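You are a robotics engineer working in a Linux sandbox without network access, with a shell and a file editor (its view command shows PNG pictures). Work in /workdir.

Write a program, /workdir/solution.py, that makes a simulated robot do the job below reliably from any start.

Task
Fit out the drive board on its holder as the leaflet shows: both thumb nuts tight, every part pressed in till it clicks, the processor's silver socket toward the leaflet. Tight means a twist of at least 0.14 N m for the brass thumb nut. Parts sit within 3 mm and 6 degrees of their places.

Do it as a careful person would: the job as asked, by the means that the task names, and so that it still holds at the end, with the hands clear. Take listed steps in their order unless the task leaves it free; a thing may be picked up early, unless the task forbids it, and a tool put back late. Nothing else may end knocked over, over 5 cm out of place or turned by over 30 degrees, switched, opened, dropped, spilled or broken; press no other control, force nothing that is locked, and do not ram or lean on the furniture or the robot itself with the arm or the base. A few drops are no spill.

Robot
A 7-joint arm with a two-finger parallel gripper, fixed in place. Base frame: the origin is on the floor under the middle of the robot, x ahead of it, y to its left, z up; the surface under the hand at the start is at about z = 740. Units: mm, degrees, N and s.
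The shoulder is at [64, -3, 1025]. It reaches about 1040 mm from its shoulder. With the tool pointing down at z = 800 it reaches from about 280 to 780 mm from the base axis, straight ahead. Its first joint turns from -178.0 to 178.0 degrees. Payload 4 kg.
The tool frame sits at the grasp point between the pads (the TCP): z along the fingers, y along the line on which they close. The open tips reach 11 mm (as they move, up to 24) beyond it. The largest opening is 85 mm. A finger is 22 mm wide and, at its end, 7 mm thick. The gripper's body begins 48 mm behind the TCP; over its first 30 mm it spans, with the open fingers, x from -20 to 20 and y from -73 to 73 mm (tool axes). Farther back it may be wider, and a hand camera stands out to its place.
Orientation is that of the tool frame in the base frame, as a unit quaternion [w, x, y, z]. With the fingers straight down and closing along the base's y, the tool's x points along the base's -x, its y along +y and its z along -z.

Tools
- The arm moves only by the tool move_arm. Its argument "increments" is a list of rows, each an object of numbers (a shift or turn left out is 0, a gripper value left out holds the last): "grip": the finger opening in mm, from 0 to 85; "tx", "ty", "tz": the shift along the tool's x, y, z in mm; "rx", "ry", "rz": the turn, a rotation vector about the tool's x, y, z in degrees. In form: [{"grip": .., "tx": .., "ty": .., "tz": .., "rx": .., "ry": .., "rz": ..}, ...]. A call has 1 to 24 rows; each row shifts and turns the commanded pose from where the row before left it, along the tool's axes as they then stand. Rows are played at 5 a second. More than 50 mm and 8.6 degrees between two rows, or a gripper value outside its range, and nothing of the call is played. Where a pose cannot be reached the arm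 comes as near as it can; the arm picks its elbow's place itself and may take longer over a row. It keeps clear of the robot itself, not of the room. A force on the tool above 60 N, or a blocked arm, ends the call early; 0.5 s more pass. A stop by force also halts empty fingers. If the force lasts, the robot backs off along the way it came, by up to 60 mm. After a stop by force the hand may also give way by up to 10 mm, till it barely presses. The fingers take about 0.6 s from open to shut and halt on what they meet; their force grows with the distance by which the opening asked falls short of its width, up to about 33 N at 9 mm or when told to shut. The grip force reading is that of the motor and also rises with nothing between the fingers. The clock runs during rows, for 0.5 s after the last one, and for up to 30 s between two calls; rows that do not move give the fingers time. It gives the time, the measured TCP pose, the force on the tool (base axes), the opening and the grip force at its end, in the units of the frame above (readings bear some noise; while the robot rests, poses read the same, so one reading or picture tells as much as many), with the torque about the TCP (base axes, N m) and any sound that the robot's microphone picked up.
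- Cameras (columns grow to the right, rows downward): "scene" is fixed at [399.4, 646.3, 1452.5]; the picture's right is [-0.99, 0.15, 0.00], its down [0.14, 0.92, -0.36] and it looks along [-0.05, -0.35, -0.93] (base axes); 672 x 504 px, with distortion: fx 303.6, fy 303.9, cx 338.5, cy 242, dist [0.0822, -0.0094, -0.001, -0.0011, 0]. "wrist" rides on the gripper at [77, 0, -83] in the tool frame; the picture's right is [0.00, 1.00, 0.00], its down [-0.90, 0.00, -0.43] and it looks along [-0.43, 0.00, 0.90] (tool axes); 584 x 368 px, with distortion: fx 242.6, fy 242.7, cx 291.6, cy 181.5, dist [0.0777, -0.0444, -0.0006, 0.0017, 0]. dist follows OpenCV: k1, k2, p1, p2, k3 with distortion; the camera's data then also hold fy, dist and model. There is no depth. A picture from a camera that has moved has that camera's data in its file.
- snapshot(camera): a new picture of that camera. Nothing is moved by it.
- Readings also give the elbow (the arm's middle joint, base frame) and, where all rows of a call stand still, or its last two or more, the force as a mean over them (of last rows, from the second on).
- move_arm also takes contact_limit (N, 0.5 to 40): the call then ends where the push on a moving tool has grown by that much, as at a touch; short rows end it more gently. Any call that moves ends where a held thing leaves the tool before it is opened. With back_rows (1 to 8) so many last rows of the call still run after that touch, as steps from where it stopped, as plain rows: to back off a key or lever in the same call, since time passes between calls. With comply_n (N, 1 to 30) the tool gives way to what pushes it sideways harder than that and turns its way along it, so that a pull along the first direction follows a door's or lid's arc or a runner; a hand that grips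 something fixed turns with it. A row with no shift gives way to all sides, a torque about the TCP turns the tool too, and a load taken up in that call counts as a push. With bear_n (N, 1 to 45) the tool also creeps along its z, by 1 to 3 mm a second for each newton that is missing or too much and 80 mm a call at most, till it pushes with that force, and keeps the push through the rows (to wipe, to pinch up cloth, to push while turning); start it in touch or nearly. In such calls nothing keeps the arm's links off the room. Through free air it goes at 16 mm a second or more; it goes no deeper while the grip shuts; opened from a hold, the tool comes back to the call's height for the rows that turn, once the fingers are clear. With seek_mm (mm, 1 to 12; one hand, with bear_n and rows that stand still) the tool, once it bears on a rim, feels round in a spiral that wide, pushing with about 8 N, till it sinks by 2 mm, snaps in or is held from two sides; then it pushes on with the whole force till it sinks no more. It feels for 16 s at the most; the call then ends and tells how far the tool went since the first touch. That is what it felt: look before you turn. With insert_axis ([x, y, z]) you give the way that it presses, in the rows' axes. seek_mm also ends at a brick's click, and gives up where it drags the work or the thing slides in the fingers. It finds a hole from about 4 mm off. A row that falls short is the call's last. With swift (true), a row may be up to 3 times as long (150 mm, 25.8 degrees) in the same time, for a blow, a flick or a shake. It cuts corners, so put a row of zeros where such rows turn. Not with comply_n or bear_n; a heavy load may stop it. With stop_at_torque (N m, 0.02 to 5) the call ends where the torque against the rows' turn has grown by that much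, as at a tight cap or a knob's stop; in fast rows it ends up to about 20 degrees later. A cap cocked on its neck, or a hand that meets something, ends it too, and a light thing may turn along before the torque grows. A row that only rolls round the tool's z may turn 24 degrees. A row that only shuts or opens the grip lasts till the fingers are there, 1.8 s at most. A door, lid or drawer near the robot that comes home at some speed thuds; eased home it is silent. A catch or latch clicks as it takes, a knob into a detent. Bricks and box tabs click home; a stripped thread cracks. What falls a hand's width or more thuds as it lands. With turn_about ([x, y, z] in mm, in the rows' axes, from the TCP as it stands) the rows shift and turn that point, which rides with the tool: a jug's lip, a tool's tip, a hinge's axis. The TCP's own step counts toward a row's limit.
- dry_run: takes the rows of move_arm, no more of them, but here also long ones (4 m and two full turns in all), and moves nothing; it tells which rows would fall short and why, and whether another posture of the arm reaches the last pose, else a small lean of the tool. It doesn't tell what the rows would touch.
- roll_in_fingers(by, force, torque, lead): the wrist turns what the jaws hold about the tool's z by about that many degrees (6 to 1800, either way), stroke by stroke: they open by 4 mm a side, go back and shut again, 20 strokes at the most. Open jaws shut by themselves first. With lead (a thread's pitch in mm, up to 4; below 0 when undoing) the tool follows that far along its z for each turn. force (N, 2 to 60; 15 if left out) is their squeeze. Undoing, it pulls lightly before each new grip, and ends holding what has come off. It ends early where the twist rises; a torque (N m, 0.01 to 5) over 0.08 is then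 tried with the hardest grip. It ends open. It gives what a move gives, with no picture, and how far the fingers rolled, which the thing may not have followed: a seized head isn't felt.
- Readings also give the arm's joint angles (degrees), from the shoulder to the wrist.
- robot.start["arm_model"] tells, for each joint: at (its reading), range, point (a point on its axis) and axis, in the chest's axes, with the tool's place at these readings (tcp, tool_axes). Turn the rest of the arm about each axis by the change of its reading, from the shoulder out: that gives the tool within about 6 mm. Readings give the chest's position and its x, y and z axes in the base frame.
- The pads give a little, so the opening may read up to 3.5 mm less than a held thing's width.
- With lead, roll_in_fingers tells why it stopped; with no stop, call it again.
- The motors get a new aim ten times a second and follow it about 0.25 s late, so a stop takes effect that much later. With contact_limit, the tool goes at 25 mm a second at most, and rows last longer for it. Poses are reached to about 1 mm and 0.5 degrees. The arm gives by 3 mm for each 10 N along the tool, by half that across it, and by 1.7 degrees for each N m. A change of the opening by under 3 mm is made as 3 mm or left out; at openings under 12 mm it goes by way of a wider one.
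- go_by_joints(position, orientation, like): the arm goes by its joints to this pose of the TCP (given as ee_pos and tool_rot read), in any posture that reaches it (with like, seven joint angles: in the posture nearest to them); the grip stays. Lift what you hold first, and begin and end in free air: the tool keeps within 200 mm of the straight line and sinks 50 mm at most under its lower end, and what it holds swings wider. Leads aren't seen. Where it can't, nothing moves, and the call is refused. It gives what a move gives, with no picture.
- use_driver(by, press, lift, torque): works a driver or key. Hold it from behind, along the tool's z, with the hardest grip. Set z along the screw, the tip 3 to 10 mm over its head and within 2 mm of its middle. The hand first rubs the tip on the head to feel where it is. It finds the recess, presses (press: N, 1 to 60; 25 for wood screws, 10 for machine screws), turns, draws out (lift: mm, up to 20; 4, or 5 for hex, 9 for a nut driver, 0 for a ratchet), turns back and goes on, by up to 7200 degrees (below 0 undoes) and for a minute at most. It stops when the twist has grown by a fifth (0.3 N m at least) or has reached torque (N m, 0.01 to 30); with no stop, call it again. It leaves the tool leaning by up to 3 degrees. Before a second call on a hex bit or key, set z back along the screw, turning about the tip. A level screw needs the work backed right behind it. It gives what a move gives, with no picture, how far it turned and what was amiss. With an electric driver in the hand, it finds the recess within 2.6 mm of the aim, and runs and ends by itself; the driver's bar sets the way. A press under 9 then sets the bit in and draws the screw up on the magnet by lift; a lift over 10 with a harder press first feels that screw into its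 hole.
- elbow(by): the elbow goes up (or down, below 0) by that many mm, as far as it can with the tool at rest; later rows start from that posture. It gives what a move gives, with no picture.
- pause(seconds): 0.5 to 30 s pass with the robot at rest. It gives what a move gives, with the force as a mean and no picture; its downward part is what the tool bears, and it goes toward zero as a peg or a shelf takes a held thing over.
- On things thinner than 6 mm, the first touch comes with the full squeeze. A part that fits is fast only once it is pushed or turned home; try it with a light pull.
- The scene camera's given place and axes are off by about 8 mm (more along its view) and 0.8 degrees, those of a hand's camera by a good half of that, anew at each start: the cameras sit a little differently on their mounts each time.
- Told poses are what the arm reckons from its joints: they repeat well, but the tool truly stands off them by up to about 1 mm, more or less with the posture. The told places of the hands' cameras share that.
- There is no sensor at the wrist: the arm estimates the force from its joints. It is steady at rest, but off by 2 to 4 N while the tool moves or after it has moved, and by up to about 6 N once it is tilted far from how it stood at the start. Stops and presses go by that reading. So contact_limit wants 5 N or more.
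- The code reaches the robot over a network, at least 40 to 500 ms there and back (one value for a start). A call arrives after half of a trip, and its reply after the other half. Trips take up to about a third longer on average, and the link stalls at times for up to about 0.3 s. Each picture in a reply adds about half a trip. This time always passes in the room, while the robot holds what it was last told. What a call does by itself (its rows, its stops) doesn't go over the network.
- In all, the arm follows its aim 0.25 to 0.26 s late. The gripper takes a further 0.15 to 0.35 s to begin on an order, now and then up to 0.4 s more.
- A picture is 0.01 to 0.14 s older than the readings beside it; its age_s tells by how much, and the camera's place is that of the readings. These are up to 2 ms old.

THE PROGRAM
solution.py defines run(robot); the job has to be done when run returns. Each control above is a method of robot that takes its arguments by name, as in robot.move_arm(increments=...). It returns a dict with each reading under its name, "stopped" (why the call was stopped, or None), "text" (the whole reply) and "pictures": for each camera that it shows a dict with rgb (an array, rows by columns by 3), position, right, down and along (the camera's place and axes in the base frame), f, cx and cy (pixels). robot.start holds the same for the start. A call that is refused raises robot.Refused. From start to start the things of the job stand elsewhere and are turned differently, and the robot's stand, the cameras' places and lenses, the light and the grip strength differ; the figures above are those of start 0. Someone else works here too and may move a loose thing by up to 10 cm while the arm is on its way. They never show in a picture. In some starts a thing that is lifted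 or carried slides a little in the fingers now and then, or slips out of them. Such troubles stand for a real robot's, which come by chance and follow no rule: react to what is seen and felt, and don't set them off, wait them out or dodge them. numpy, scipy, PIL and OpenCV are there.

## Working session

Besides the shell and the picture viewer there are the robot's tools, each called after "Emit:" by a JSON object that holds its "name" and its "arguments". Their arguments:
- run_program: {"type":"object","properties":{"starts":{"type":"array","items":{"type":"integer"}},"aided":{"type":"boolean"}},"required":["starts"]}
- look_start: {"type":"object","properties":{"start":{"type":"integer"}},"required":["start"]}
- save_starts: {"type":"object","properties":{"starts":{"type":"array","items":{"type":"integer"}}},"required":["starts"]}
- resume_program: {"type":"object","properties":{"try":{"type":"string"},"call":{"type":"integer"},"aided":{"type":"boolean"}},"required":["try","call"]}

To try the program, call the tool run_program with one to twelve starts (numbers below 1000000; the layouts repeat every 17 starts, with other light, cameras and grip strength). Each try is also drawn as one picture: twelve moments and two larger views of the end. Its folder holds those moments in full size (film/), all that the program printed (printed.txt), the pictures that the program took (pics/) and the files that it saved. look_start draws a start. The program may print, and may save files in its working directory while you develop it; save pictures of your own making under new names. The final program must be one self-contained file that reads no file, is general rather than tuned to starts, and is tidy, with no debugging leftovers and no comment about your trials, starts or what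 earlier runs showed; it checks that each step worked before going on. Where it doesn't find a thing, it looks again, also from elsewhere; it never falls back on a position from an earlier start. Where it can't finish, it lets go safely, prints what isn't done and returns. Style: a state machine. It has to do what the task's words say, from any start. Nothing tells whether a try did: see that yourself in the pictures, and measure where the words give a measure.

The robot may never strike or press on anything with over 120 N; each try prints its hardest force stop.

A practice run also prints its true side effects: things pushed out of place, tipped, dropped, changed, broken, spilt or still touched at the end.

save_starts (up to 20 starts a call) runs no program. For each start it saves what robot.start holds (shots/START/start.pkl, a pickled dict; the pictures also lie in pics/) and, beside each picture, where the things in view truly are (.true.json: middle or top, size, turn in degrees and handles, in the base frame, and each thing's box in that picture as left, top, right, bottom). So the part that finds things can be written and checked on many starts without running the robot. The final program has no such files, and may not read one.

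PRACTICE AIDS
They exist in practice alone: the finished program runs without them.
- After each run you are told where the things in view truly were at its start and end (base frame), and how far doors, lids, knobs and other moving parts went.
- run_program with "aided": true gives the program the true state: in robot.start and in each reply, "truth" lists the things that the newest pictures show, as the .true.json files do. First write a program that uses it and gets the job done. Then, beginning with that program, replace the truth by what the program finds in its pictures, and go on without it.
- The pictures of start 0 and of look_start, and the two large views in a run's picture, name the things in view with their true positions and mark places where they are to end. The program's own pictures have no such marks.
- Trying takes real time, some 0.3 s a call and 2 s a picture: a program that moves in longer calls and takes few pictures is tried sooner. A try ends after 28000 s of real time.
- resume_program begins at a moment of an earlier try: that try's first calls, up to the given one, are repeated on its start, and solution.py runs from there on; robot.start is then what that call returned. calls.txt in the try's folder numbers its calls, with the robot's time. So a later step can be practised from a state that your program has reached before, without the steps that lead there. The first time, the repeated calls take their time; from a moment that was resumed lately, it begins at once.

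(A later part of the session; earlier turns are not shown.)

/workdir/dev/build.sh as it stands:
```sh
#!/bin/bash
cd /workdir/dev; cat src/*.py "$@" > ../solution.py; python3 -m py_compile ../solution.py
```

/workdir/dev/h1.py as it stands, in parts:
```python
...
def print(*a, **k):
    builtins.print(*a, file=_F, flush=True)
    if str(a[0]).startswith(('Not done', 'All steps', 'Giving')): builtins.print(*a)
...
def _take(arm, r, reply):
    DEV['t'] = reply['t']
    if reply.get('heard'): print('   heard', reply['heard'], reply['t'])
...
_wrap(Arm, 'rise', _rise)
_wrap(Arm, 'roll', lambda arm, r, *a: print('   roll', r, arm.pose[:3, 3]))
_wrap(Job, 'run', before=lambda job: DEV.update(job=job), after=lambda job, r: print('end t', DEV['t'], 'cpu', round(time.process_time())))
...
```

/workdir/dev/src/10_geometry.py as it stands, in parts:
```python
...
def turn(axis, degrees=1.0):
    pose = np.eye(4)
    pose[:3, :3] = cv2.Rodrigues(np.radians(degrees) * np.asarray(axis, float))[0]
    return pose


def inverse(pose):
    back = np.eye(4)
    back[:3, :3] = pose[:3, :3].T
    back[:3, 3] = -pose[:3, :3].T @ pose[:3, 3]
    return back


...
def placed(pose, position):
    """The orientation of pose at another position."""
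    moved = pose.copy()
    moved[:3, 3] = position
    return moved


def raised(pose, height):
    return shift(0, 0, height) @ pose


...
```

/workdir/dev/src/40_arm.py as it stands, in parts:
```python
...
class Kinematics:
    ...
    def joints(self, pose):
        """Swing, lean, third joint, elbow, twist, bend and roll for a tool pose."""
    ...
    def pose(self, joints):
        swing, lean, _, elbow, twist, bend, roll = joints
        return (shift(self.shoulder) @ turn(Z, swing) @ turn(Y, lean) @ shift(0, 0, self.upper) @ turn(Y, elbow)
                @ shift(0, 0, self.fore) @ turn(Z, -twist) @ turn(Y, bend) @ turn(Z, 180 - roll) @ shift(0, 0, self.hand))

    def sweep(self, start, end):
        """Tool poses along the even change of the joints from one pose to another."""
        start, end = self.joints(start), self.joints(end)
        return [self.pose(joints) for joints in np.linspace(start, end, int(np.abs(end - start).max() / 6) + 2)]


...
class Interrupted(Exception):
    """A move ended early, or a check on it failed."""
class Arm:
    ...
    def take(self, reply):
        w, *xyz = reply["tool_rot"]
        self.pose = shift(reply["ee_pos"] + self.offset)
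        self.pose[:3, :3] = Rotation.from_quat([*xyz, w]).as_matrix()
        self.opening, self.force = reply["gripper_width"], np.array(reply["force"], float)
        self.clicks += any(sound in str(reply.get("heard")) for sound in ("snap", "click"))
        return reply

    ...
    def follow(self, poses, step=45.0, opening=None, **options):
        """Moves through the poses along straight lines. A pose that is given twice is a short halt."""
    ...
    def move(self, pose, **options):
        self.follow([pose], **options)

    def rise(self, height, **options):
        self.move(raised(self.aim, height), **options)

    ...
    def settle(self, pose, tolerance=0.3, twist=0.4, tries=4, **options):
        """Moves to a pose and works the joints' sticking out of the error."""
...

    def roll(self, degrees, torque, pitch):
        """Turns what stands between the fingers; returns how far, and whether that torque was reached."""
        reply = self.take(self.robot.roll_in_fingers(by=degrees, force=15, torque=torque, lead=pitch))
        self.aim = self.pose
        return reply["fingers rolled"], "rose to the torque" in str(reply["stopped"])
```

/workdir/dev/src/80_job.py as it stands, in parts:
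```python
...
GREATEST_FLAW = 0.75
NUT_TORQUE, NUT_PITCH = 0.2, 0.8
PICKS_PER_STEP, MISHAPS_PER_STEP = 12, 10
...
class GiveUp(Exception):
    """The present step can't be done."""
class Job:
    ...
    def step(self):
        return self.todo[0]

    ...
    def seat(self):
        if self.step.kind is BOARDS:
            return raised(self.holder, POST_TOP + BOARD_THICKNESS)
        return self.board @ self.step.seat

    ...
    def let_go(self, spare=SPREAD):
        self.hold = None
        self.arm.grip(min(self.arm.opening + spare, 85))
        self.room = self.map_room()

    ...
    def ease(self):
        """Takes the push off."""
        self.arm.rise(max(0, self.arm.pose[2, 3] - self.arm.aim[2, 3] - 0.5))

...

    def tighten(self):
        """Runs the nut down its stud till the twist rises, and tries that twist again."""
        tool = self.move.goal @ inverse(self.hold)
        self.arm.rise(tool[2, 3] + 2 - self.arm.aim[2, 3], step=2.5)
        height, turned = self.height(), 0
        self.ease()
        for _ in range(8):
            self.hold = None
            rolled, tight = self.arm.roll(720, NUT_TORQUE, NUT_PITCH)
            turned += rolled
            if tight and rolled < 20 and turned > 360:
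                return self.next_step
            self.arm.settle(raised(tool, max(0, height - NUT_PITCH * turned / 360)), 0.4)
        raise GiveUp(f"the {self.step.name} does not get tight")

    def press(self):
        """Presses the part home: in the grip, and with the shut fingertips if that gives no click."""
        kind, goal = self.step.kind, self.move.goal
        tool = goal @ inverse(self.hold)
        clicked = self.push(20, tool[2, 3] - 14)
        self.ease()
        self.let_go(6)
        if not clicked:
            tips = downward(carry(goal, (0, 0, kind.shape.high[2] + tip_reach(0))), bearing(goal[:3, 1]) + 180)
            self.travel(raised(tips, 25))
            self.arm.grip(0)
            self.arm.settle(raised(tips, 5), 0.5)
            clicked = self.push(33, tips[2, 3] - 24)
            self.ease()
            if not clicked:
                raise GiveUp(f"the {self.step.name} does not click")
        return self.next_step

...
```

Emit:
{"name": "resume_program", "arguments": {"try": "027_start2", "call": 95, "aided": true}}

```text
start 2: the program ran to its end; ended at 255 s after 10 calls; force stops 0; side effects: none; picture: runs/029_start2/film.png
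truly, at the start (base frame, mm): green drive board middle [533.0, 477.0, 754.0], turned 106.0 degrees; brass thumb nut middle [504.0, 206.0, 747.0], turned -150.0 degrees; brass thumb nut middle [647.0, 382.0, 747.0], turned -108.0 degrees; blue processor module middle [542.0, 44.0, 747.0], turned 89.0 degrees; red motor driver middle [715.0, 171.0, 747.0], turned 86.0 degrees; purple motor driver middle [749.0, 12.0, 747.0], turned -121.0 degrees; white motor driver middle [506.0, 282.0, 747.0], turned -129.0 degrees; orange relay middle [418.0, 16.0, 748.0], turned -49.0 degrees; round buzzer middle [390.0, 207.0, 749.0], turned -133.0 degrees; yellow fuse middle [607.0, -90.0, 742.0], turned 59.0 degrees; green terminal block middle [589.0, -35.0, 746.0], turned 101.0 degrees; green terminal block middle [762.0, 206.0, 746.0], turned 147.0 degrees; grey speed knob middle [796.0, 354.0, 748.0], turned -119.0 degrees; small gripper middle [565.0, -155.0, 801.0], turned -90.0 degrees; wooden gripper stand middle [565.0, -155.0, 786.0], turned -90.0 degrees; grey fuse stand middle [740.0, 120.0, 744.0], turned -90.0 degrees
truly, at the end (base frame, mm): green drive board middle [619.0, 196.0, 772.0], turned -90.0 degrees; brass thumb nut middle [504.0, 206.0, 747.0], turned -150.0 degrees; brass thumb nut middle [569.0, 271.0, 770.0], turned 11.0 degrees; blue processor module middle [542.0, 44.0, 747.0], turned 89.0 degrees; purple motor driver middle [749.0, 12.0, 747.0], turned -121.0 degrees; white motor driver middle [506.0, 282.0, 747.0], turned -129.0 degrees; orange relay middle [418.0, 16.0, 748.0], turned -49.0 degrees; round buzzer middle [390.0, 207.0, 749.0], turned -133.0 degrees; yellow fuse middle [607.0, -90.0, 742.0], turned 59.0 degrees; green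 terminal block middle [589.0, -35.0, 746.0], turned 101.0 degrees; green terminal block middle [762.0, 206.0, 746.0], turned 147.0 degrees; grey speed knob middle [796.0, 354.0, 748.0], turned -119.0 degrees; board leaflet middle [929.0, 195.0, 873.0], turned -90.0 degrees; small gripper middle [565.0, -155.0, 801.0], turned -90.0 degrees; wooden gripper stand middle [565.0, -155.0, 786.0], turned -90.0 degrees; servo controller middle [655.0, -155.0, 751.0], turned -90.0 degrees
[None, 177.1, [568.4, 271.3, 791.8], [-0.002, 0.866, -0.499, 0.0], [2.4, 1.0, -2.6], 21.2, [39.8, 51.8, 22.5, 77.4, -21.7, 54.9, -72.5]] : [[1.0, 0.0, -0.0001], [0.0, 1.0, 0.0], [0.0001, 0.0, 1.0]]
[None, 182.3, [567.0, 271.2, 795.8], [-0.001, 0.708, -0.706, -0.001], [-0.6, -0.7, -1.2], 32.0, [43.5, 52.6, 29.8, 77.5, -28.1, 57.2, -98.1], 30.0, 1] strokes: 1
([569.0, 271.0, 771.0], 160.0, 0)
[None, 188.9, [568.2, 271.3, 795.7], [0.001, -0.261, 0.965, -0.003], [-0.6, -1.2, 0.3], 32.0, [48.8, 55.3, 40.8, 77.5, -37.7, 61.0, -151.9], 60.0, 1] strokes: 1
([569.0, 271.0, 771.0], 100.0, 0)
[None, 210.1, [568.3, 271.2, 795.9], [-0.002, -0.501, 0.866, -0.002], [-0.5, -0.5, 1.1], 31.7, [45.2, 53.5, 33.3, 77.0, -30.8, 58.6, -126.6], 90.0, 2] strokes: 2
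([569.0, 271.0, 771.0], 11.0, 0)
[None, 225.7, [568.7, 271.6, 796.1], [-0.005, -0.501, 0.865, -0.001], [0.0, -0.1, -0.6], 31.7, [44.8, 53.6, 32.6, 76.3, -30.1, 59.2, -126.9], 120.0, 2] strokes: 2
([569.0, 271.0, 771.0], -109.0, 0)
[None, 254.6, [568.5, 271.7, 796.2], [0.006, 1.0, 0.004, -0.003], [-0.5, 0.5, -0.4], 32.0, [29.3, 50.8, 2.1, 75.3, -1.4, 54.7, -26.8], 240.0, 3] strokes: 3
([569.0, 271.0, 770.0], 11.0, 0)
```

```bash
cd /workdir/dev; python3 - <<'E'
p='/workdir/dev/src/80_job.py'; s=open(p).read()
a=s.index("    def tighten("); b=s.index("    def press(")
s=s[:a]+'''    def tighten(self):
        """Leaves the nut on its stud, runs it down till the twist rises, and tries that twist again."""
        tool = self.move.goal @ inverse(self.hold)
        self.arm.rise(tool[2, 3] + 1 - self.arm.aim[2, 3], step=2.5)
        height, turned = self.height(), 0
        self.ease()
        self.let_go()
        self.last_seen = tool[:3, 3]
        tool = placed(tool, (*self.seat[:2, 3], tool[2, 3]))
        tool = tool @ turn(Z, self.arm.kinematics.joints(tool)[6] - ROLL_START)
        for _ in range(8):
            start = raised(tool, max(0, height - 1 - NUT_PITCH * turned / 360))
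            self.arm.follow(self.arm.kinematics.sweep(self.arm.aim, start))
            self.arm.settle(start, 0.4)
            rolled, tight = self.arm.roll(720, NUT_TORQUE, NUT_PITCH)
            turned += rolled
            if tight and rolled < 20 and turned > 360:
                return self.next_step
        raise GiveUp(f"the {self.step.name} does not get tight")

'''+s[b:]
s=s.replace("self.arm.follow(self.arm.kinematics.sweep(self.arm.aim, start))\n            ","self.arm.spin_to(start)\n            ")
s=s.replace("NUT_TORQUE, NUT_PITCH = 0.2, 0.8","NUT_TORQUE, NUT_PITCH, ROLL_START = 0.2, 0.8, 55")
open(p,'w').write(s)
p='/workdir/dev/src/40_arm.py'; s=open(p).read()
a=s.index("    def roll(")
s=s[:a]+'''    def spin_to(self, pose):
        """Turns about the tool's z to the heading of a pose, the way round that the last joint allows."""
        angle = self.kinematics.joints(self.aim)[6] - self.kinematics.joints(pose)[6]
        self.follow([self.aim @ turn(Z, angle * share) for share in (1 / 3, 2 / 3, 1)])

    def roll(self, degrees, torque, pitch):
        """Turns what stands between the fingers; returns how far, and whether that torque was reached."""
        reply = self.take(self.robot.roll_in_fingers(by=degrees, force=15, torque=torque, lead=pitch))
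        self.aim = self.pose
        if self.opening < 10:
            raise Interrupted(reply["stopped"])
        return reply["fingers rolled"], "rose to the torque" in str(reply["stopped"])


'''
open(p,'w').write(s)
s=open('h1.py').read()
s=s.replace("DEV['t'] = reply['t']","DEV['t'] = reply['t']; DEV['reply'] = reply")
s=s.replace("print('   roll', r, arm.pose[:3, 3])","print('   roll', r, arm.pose[:3, 3] - DEV['job'].seat[:3, 3], DEV['reply']['stopped'], DEV['reply']['joint angles'][2::4], DEV['reply']['torque'])")
open('h1.py','w').write(s)
E
./build.sh h1.py
```

```text
(no output)
```

Emit:
{"name": "run_program", "arguments": {"starts": [2], "aided": true}}

```text
start 2: the program ran to its end; ended at 1351 s after 875 calls; force stops 0; side effects: none; picture: runs/030_start2/film.png
truly, at the start (base frame, mm): green drive board middle [533.0, 477.0, 754.0], turned 106.0 degrees; brass thumb nut middle [504.0, 206.0, 747.0], turned -150.0 degrees; brass thumb nut middle [647.0, 382.0, 747.0], turned -108.0 degrees; blue processor module middle [542.0, 44.0, 747.0], turned 89.0 degrees; red motor driver middle [715.0, 171.0, 747.0], turned 86.0 degrees; purple motor driver middle [749.0, 12.0, 747.0], turned -121.0 degrees; white motor driver middle [506.0, 282.0, 747.0], turned -129.0 degrees; orange relay middle [418.0, 16.0, 748.0], turned -49.0 degrees; round buzzer middle [390.0, 207.0, 749.0], turned -133.0 degrees; yellow fuse middle [607.0, -90.0, 742.0], turned 59.0 degrees; green terminal block middle [589.0, -35.0, 746.0], turned 101.0 degrees; green terminal block middle [762.0, 206.0, 746.0], turned 147.0 degrees; grey speed knob middle [796.0, 354.0, 748.0], turned -119.0 degrees; small gripper middle [565.0, -155.0,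 801.0], turned -90.0 degrees; wooden gripper stand middle [565.0, -155.0, 786.0], turned -90.0 degrees; grey fuse stand middle [740.0, 120.0, 744.0], turned -90.0 degrees
truly, at the end (base frame, mm): green drive board middle [620.0, 196.0, 772.0], turned -90.0 degrees; brass thumb nut middle [671.0, 119.0, 767.0], turned -53.0 degrees; brass thumb nut middle [569.0, 271.0, 767.0], turned 165.0 degrees; blue processor module middle [542.0, 46.0, 747.0], turned 88.0 degrees; red motor driver middle [715.0, 171.0, 747.0], turned 86.0 degrees; purple motor driver middle [749.0, 12.0, 747.0], turned -121.0 degrees; white motor driver middle [506.0, 282.0, 747.0], turned -129.0 degrees; orange relay middle [418.0, 16.0, 748.0], turned -49.0 degrees; round buzzer middle [390.0, 207.0, 749.0], turned -133.0 degrees; yellow fuse middle [607.0, -90.0, 742.0], turned 59.0 degrees; green terminal block middle [589.0, -35.0, 746.0], turned 101.0 degrees; green terminal block middle [762.0, 206.0, 746.0], turned 147.0 degrees; grey speed knob middle [796.0, 354.0, 748.0], turned -119.0 degrees
truly, parts that move: flat brown box lid flap turns from 90 (shut) to 0 (open) degrees: 0 at the start, 0 to 0 on the way, 0 at the end
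Not done: processor, red driver, purple driver, white driver, buzzer, relay, fuse, first terminal block, second terminal block, knob
```

```bash
cut -c1-170 /workdir/runs/030_start2/dbg.txt | tail -n +14 | head -150
```

```text
   gripped 21.2 [0.08 0.   0.19 0.   0.   0.  ]
   v27 align share 0.79 [-0.18 -0.09 -0.07 -0.    0.02  0.02] 21.2 err [ 0.81 -0.37  0.09] yaw -169.0 tilt 1
   insert at [ 0.08 -0.63  6.11] F [ 0.4 -1.1 -0.8] w 21.2
   tighten at [ 0.35 -0.71  5.01] F [-2.6 -2.9  4.8] w 21.2
   roll (720.0, False) [ 0.36 -0.93 29.5 ] None [26.8, -106.9] [-0.44, -0.08, 0.05]
   roll (720.0, False) [ 0.36 -0.73 28.6 ] None [25.9, -107.9] [-0.29, -0.01, 0.29]
   roll (720.0, False) [-0.04 -0.23 26.1 ] None [25.6, -107.5] [-0.16, -0.21, 0.22]
   roll (21.0, True) [ 0.16 -0.33 27.2 ] the twist at the wrist rose to the torque asked for [-12.2, 16.5] [-0.05, -0.1, 0.26]
   roll (2.0, True) [ 0.56  1.07 27.7 ] the twist at the wrist rose to the torque asked for [-18.3, 36.4] [-0.34, -0.17, -0.03]
Fitted: first thumb nut
   v28 want thumb nut at [504.25 204.83]: ('thumb nut', np.float64(0.2), 'up', array([0., 0., 1.])) 2 4.4s
[383] plan second thumb nut: FIT c-4 w21 lean -0>-0 from [503.95 204.99] to [670.57 119.11]
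   v29 refit (array([0.23, 0.08, 0.  , 0.  , 0.  , 0.  ]), 'err [ 0.17 -0.93  0.03] yaw -150.0 tilt 0') flaw 0.1
   gripped 21.2 [-0.35 -0.   -0.13  0.    0.    0.  ]
   v30 align share 0.81 [ 0.25  0.16  0.1  -0.04 -0.01  0.06] 21.2 err [ 0.67 -0.71 -0.68] yaw -30.0 tilt 0
   insert at [0.31 0.12 6.65] F [-0.8 -0.5 -0.7] w 21.2
   tighten at [0.61 0.02 4.85] F [-3.3 -1.   4.4] w 21.2
   roll (720.0, False) [ 0.59 -0.67 29.96] None [26.2, -110.1] [-0.31, -0.15, 0.2]
   roll (720.0, False) [ 0.69  0.63 28.86] None [26.1, -110.1] [-0.16, -0.2, 0.22]
   roll (720.0, False) [ 1.19  0.23 27.16] None [25.5, -110.3] [-0.26, -0.28, 0.01]
   roll (11.0, True) [-0.11 -0.47 26.86] the twist at the wrist rose to the torque asked for [-8.9, 21.6] [-0.09, -0.11, 0.15]
Fitted: second thumb nut
   v31 want processor at [543.78  43.05]: ('processor', np.float64(0.43), 'up', array([0., 0., 1.])) 0 4.9s
[608] plan processor: FIT c3 w17.8 lean -0>-0 from [543.18  43.17] to [622.13 261.02]
   v32 refit (array([ 0.08, -0.4 ,  0.  ,  0.  ,  0.  , -0.27]), 'err [ 0.86 -0.74  0.  ] yaw 89.0 tilt 0') flaw 0.56
   gripped 18.0 [ 0.    0.05  0.68 -0.34  0.    0.  ]
   v33 align share 0.75 [-0.14 -0.18 -0.13 -0.1   0.04  0.03] 18.0 err [-0.32 -0.98 -0.51] yaw -91.0 tilt 0
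   insert at [ 0.7  -0.01  5.79] F [-1.1 -0.8  5.3] w 18.0
   insert at [1.44 0.19 6.59] F [-0.7 -0.8  5.8] w 18.0
   insert at [ 1.4  -0.05  6.29] F [-1.7 -2.   6.1] w 18.0
   insert at [ 0.54 -0.01  5.59] F [-0.7 -0.2  6.1] w 18.0
   insert at [0.1  0.03 5.69] F [0.6 0.6 6.4] w 18.0
   insert at [0.7  0.23 5.89] F [-0.1  0.5  5.6] w 18.0
   insert at [0.2  0.29 5.59] F [-1.5 -1.3  6.4] w 18.0
   insert at [2.34 0.39 6.49] F [-2.7 -2.   6.4] w 18.0
   insert at [1.62 1.33 6.69] F [-1.5  0.   7.5] w 18.0
   insert at [0.62 1.93 6.79] F [-3.1 -0.9  7.8] w 18.0
   insert at [1.04 0.25 6.19] F [-1.9 -2.8  7.3] w 18.0
   insert at [-1.48  1.23  6.79] F [-2.3 -1.7  9.2] w 18.0
   insert at [-1.92  0.03  6.69] F [-2.5 -0.5  8.2] w 18.0
   insert at [-0.64  0.07  5.69] F [-2.6  0.2  5.3] w 18.0
   insert at [-0.68 -1.67  6.59] F [-2.2 -1.7  8.6] w 18.0
   insert at [ 0.62 -1.37  6.59] F [-3.  -1.6  7.7] w 18.0
   insert at [ 1.9  -0.77  6.89] F [-0.4  0.1  5.5] w 18.0
Interrupted: the processor does not find its seat
[717 v34] recover processor
   v34 want processor at [542.65  42.87]: ('processor', np.float64(0.44), 'up', array([0., 0., 1.])) 0 5.3s
[732] plan processor: FIT c3 w17.8 lean -0>-0 from [542.9  43.1] to [621.93 261.16]
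   v35 refit (array([ 0.16, -0.  ,  0.  ,  0.  ,  0.  , -0.35]), 'err [ 0.18 -0.72  0.  ] yaw 89.0 tilt 0') flaw 0.52
   gripped 18.0 [-0.   -0.38 -0.41 -0.23  0.    0.  ]
   v36 align share 0.73 [-0.13 -0.09  0.23 -0.04  0.06 -0.04] 18.0 err [-0.21 -0.01 -1.88] yaw -91.0 tilt 0
   insert at [ 0.58 -0.02  4.41] F [-2.   0.1  4.4] w 18.0
   insert at [ 1.46 -0.02  4.71] F [-1.   0.1  3.8] w 18.0
   insert at [0.64 1.68 5.31] F [-2.   1.2  5.8] w 18.0
   insert at [ 0.48 -0.1   4.31] F [-1.2 -0.6  4.5] w 18.0
   insert at [-0.92 -0.16  4.91] F [-1.4 -0.3  3. ] w 18.0
   insert at [-0.72  0.12  4.41] F [-1.   2.4  4.8] w 18.0
   insert at [ 0.38 -0.18  4.51] F [0.4 1.1 3.7] w 18.0
   insert at [1.88 0.04 5.01] F [-1.9  0.3  6.1] w 18.0
   insert at [2.28 0.68 5.11] F [-0.3 -1.2  4.4] w 18.0
   insert at [1.42 1.84 5.21] F [-1.4 -1.8  5.8] w 18.0
   insert at [-0.46  1.68  5.11] F [-2.2 -1.8  6.7] w 18.0
   insert at [-1.86  1.78  5.31] F [-1.6 -1.2  6.5] w 18.0
   insert at [-1.85 -0.22  5.11] F [-2.5 -0.8  6.3] w 18.0
   insert at [-0.86 -0.18  4.41] F [-1.9  0.3  6. ] w 18.0
   insert at [ 0.34 -1.66  5.21] F [-1.5 -0.6  4.8] w 18.0
   insert at [ 1.28 -1.59  5.21] F [-2.4 -1.   4.5] w 18.0
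   insert at [1.68 0.14 5.01] F [-1.4  2.1  4.2] w 18.0
Interrupted: the processor does not find its seat
[857 v37] recover processor
   v37 want processor at [542.8   42.82]: ('processor', np.float64(0.45), 'up', array([0., 0., 1.])) 0 5.5s
[873] plan processor: FIT c3 w17.8 lean -0>-0 from [543.08  43.2 ] to [621.9  261.28]
   v38 refit (array([ 0.41, -0.01,  0.  ,  0.  ,  0.  , -0.49]), 'err [ 0.37 -0.37  0.  ] yaw 89.0 tilt 0') flaw 0.48
   gripped 18.0 [-0.   -0.2  -0.81 -0.11  0.    0.  ]
   v39 align share 0.73 [ 0.18  0.28 -0.09 -0.07  0.06  0.  ] 18.0 err [ 0.92 -0.88 -0.55] yaw -91.0 tilt 0
   insert at [1.02 0.09 5.5 ] F [-1.9  0.6  6. ] w 18.0
   insert at [1.52 0.09 6.  ] F [-2.5 -0.1  6.8] w 18.0
   insert at [0.92 0.35 5.1 ] F [-1.5 -1.3  5.8] w 18.0
   insert at [0.03 1.93 6.31] F [-2.7 -0.3  6.1] w 18.0
   insert at [-0.2   0.25  5.3 ] F [-0.3 -0.6  4.4] w 18.0
   insert at [-0.38  0.19  5.4 ] F [-0.9  0.5  5. ] w 18.0
   insert at [ 1.21 -0.03  5.3 ] F [-0.5  0.4  6. ] w 18.0
   insert at [1.76 0.02 5.8 ] F [-2.6 -1.4  6.2] w 18.0
   insert at [1.88 1.19 6.4 ] F [-1.5 -0.1  5.6] w 18.0
   insert at [1.27 2.29 6.4 ] F [-3.3 -0.6  8. ] w 18.0
   insert at [-0.88  1.83  6.4 ] F [-3.4 -1.2  7.8] w 18.0
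   insert at [-0.08  0.09  5.3 ] F [-1.6 -0.6  7.2] w 18.0
   insert at [-1.81  0.43  6.21] F [-1.8 -1.   6.7] w 18.0
   insert at [-1.44 -0.98  6.4 ] F [-1.2 -0.9  6. ] w 18.0
   insert at [-0.17 -1.49  6.21] F [-2.8 -0.8  7.1] w 18.0
   insert at [ 0.96 -1.61  6.2 ] F [-2.8 -1.3  7.8] w 18.0
   insert at [ 1.22 -1.21  6.4 ] F [-3.  -0.5  6.2] w 18.0
Interrupted: the processor does not find its seat
[997 v40] recover processor
   v40 want processor at [542.85  43.35]: ('processor', np.float64(0.46), 'up', array([0., 0., 1.])) 0 5.4s
[1012] plan processor: FIT c3 w17.8 lean -0>-0 from [542.93  43.73] to [622.19 261.09]
   v41 refit (array([ 0.14, -0.17,  0.  ,  0.  ,  0.  , -0.27]), 'err [ 0.38 -0.11  0.  ] yaw 89.0 tilt 0') flaw 0.54
   gripped 18.0 [-0.    0.04 -0.3  -0.23  0.    0.  ]
   v42 align share 0.78 [ 0.12 -0.21  0.15 -0.04 -0.01  0.01] 18.0 err [-0.02 -1.23 -0.23] yaw -91.0 tilt 1
   insert at [1.29 0.39 5.38] F [-1.1 -1.2  4.6] w 18.0
   insert at [1.11 0.09 5.28] F [-1.8 -0.7  6.3] w 18.0
   insert at [1.05 0.34 5.38] F [-0.4 -1.3  4.8] w 18.0
   insert at [0.53 0.22 5.18] F [-0.1 -2.1  3.6] w 18.0
   insert at [-0.15  0.06  4.98] F [-1.  -0.1  4.7] w 18.0
   insert at [0.29 0.16 4.88] F [-0.5  0.2  4.4] w 18.0
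   insert at [0.91 0.09 4.98] F [-1.5  1.3  6. ] w 18.0
   insert at [ 1.77 -0.22  6.08] F [-3.8 -0.8  7.6] w 18.0
   insert at [1.88 0.38 5.98] F [-3.3 -2.2  6.5] w 18.0
   insert at [1.05 2.28 6.18] F [-2.1 -1.5  8.2] w 18.0
   insert at [-0.65  2.02  6.18] F [-1.6 -0.5  8.6] w 18.0
   insert at [-1.05  1.18  6.18] F [-1.2 -1.3  9. ] w 18.0
   insert at [-0.55  0.18  5.48] F [-1.9 -0.3  6.3] w 18.0
   insert at [-0.75  0.42  5.38] F [-1.1  0.8  6.2] w 18.0
   insert at [0.49 0.12 4.78] F [-1.4  0.8  5.2] w 18.0
   insert at [ 1.75 -1.42  6.08] F [-0.1 -0.4  6.8] w 18.0
   insert at [ 2.61 -0.92  6.28] F [-1.2 -1.   7.3] w 18.0
Interrupted: the processor does not find its seat
[1135 v43] recover processor
   v43 want processor at [542.95  44.3 ]: ('processor', np.float64(0.45), 'up', array([0., 0., 1.])) 0 4.8s
[1151] plan processor: FIT c3 w17.8 lean -0>-0 from [543.19  44.54] to [621.98 260.97]
   v44 refit (array([-0.09, -0.03,  0.  ,  0.  ,  0.  ,  0.04]), 'err [ 0.5  -0.54  0.  ] yaw 88.0 tilt 0') flaw 0.63
   gripped 18.0 [ 0.    0.39 -0.13 -0.23  0.    0.  ]
   v45 align share 0.77 [-0.36  0.08 -0.1  -0.02  0.01 -0.03] 18.0 err [ 0.34 -0.55 -0.35] yaw -91.0 tilt 1
   insert at [ 0.37 -0.11  5.33] F [-1.  -0.7  5.6] w 18.0
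   insert at [ 1.62 -0.16  6.13] F [-2.2 -0.3  5.4] w 18.0
   insert at [ 1.29 -0.14  5.84] F [-2.1 -1.6  4.7] w 18.0
   insert at [ 0.95 -0.24  5.54] F [-0.8 -2.2  5.9] w 18.0
   insert at [ 0.11 -0.2   5.13] F [-0.4 -1.5  6. ] w 18.0
   insert at [ 0.54 -0.29  5.43] F [-0.8 -0.1  3.6] w 18.0
   insert at [ 1.12 -0.14  5.63] F [-3.4  0.8  7.2] w 18.0
   insert at [ 1.71 -0.4   6.43] F [-4.  -0.7  8.1] w 18.0
   insert at [2.35 1.84 6.34] F [-1.3  0.1  6.4] w 18.0
   insert at [1.45 2.64 6.34] F [-1.4 -0.1  7.6] w 18.0
   insert at [ 0.71 -0.35  5.43] F [ 0.3 -3.8  7.6] w 18.0
   insert at [ 0.12 -0.17  5.33] F [-2.1 -1.4  6.3] w 18.0
   insert at [-0.98  0.01  5.23] F [-0.1 -0.8  6.7] w 18.0
   insert at [-0.68 -0.16  5.43] F [-0.8  1.2  4.1] w 18.0
   insert at [-0.03 -0.22  5.53] F [-0.1  1.2  5.7] w 18.0
   insert at [ 0.55 -1.9   6.14] F [-1.2 -0.8  6.3] w 18.0
   insert at [ 2.35 -0.96  6.44] F [-3.1 -2.   7. ] w 18.0
Interrupted: the processor does not find its seat
[1280 v46] recover processor
   v46 want processor at [542.81  44.55]: ('processor', np.float64(0.45), 'up', array([0., 0., 1.])) 0 5.0s
[1297] plan processor: FIT c3 w17.8 lean -0>-0 from [543.29  44.91] to [622.09 261.33]
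   v47 refit (array([ 0.35, -0.34,  0.  ,  0.  ,  0.  , -0.37]), 'err [ 0.91 -0.73  0.  ] yaw 88.0 tilt 0') flaw 0.57
   gripped 18.0 [-0.    0.12 -0.18  0.01 -0.   -0.  ]
Interrupted: the arm fell short of a pose
[1321 v48] recover processor
Interrupted: the arm fell short of a pose
[1337 v48] recover processor
```

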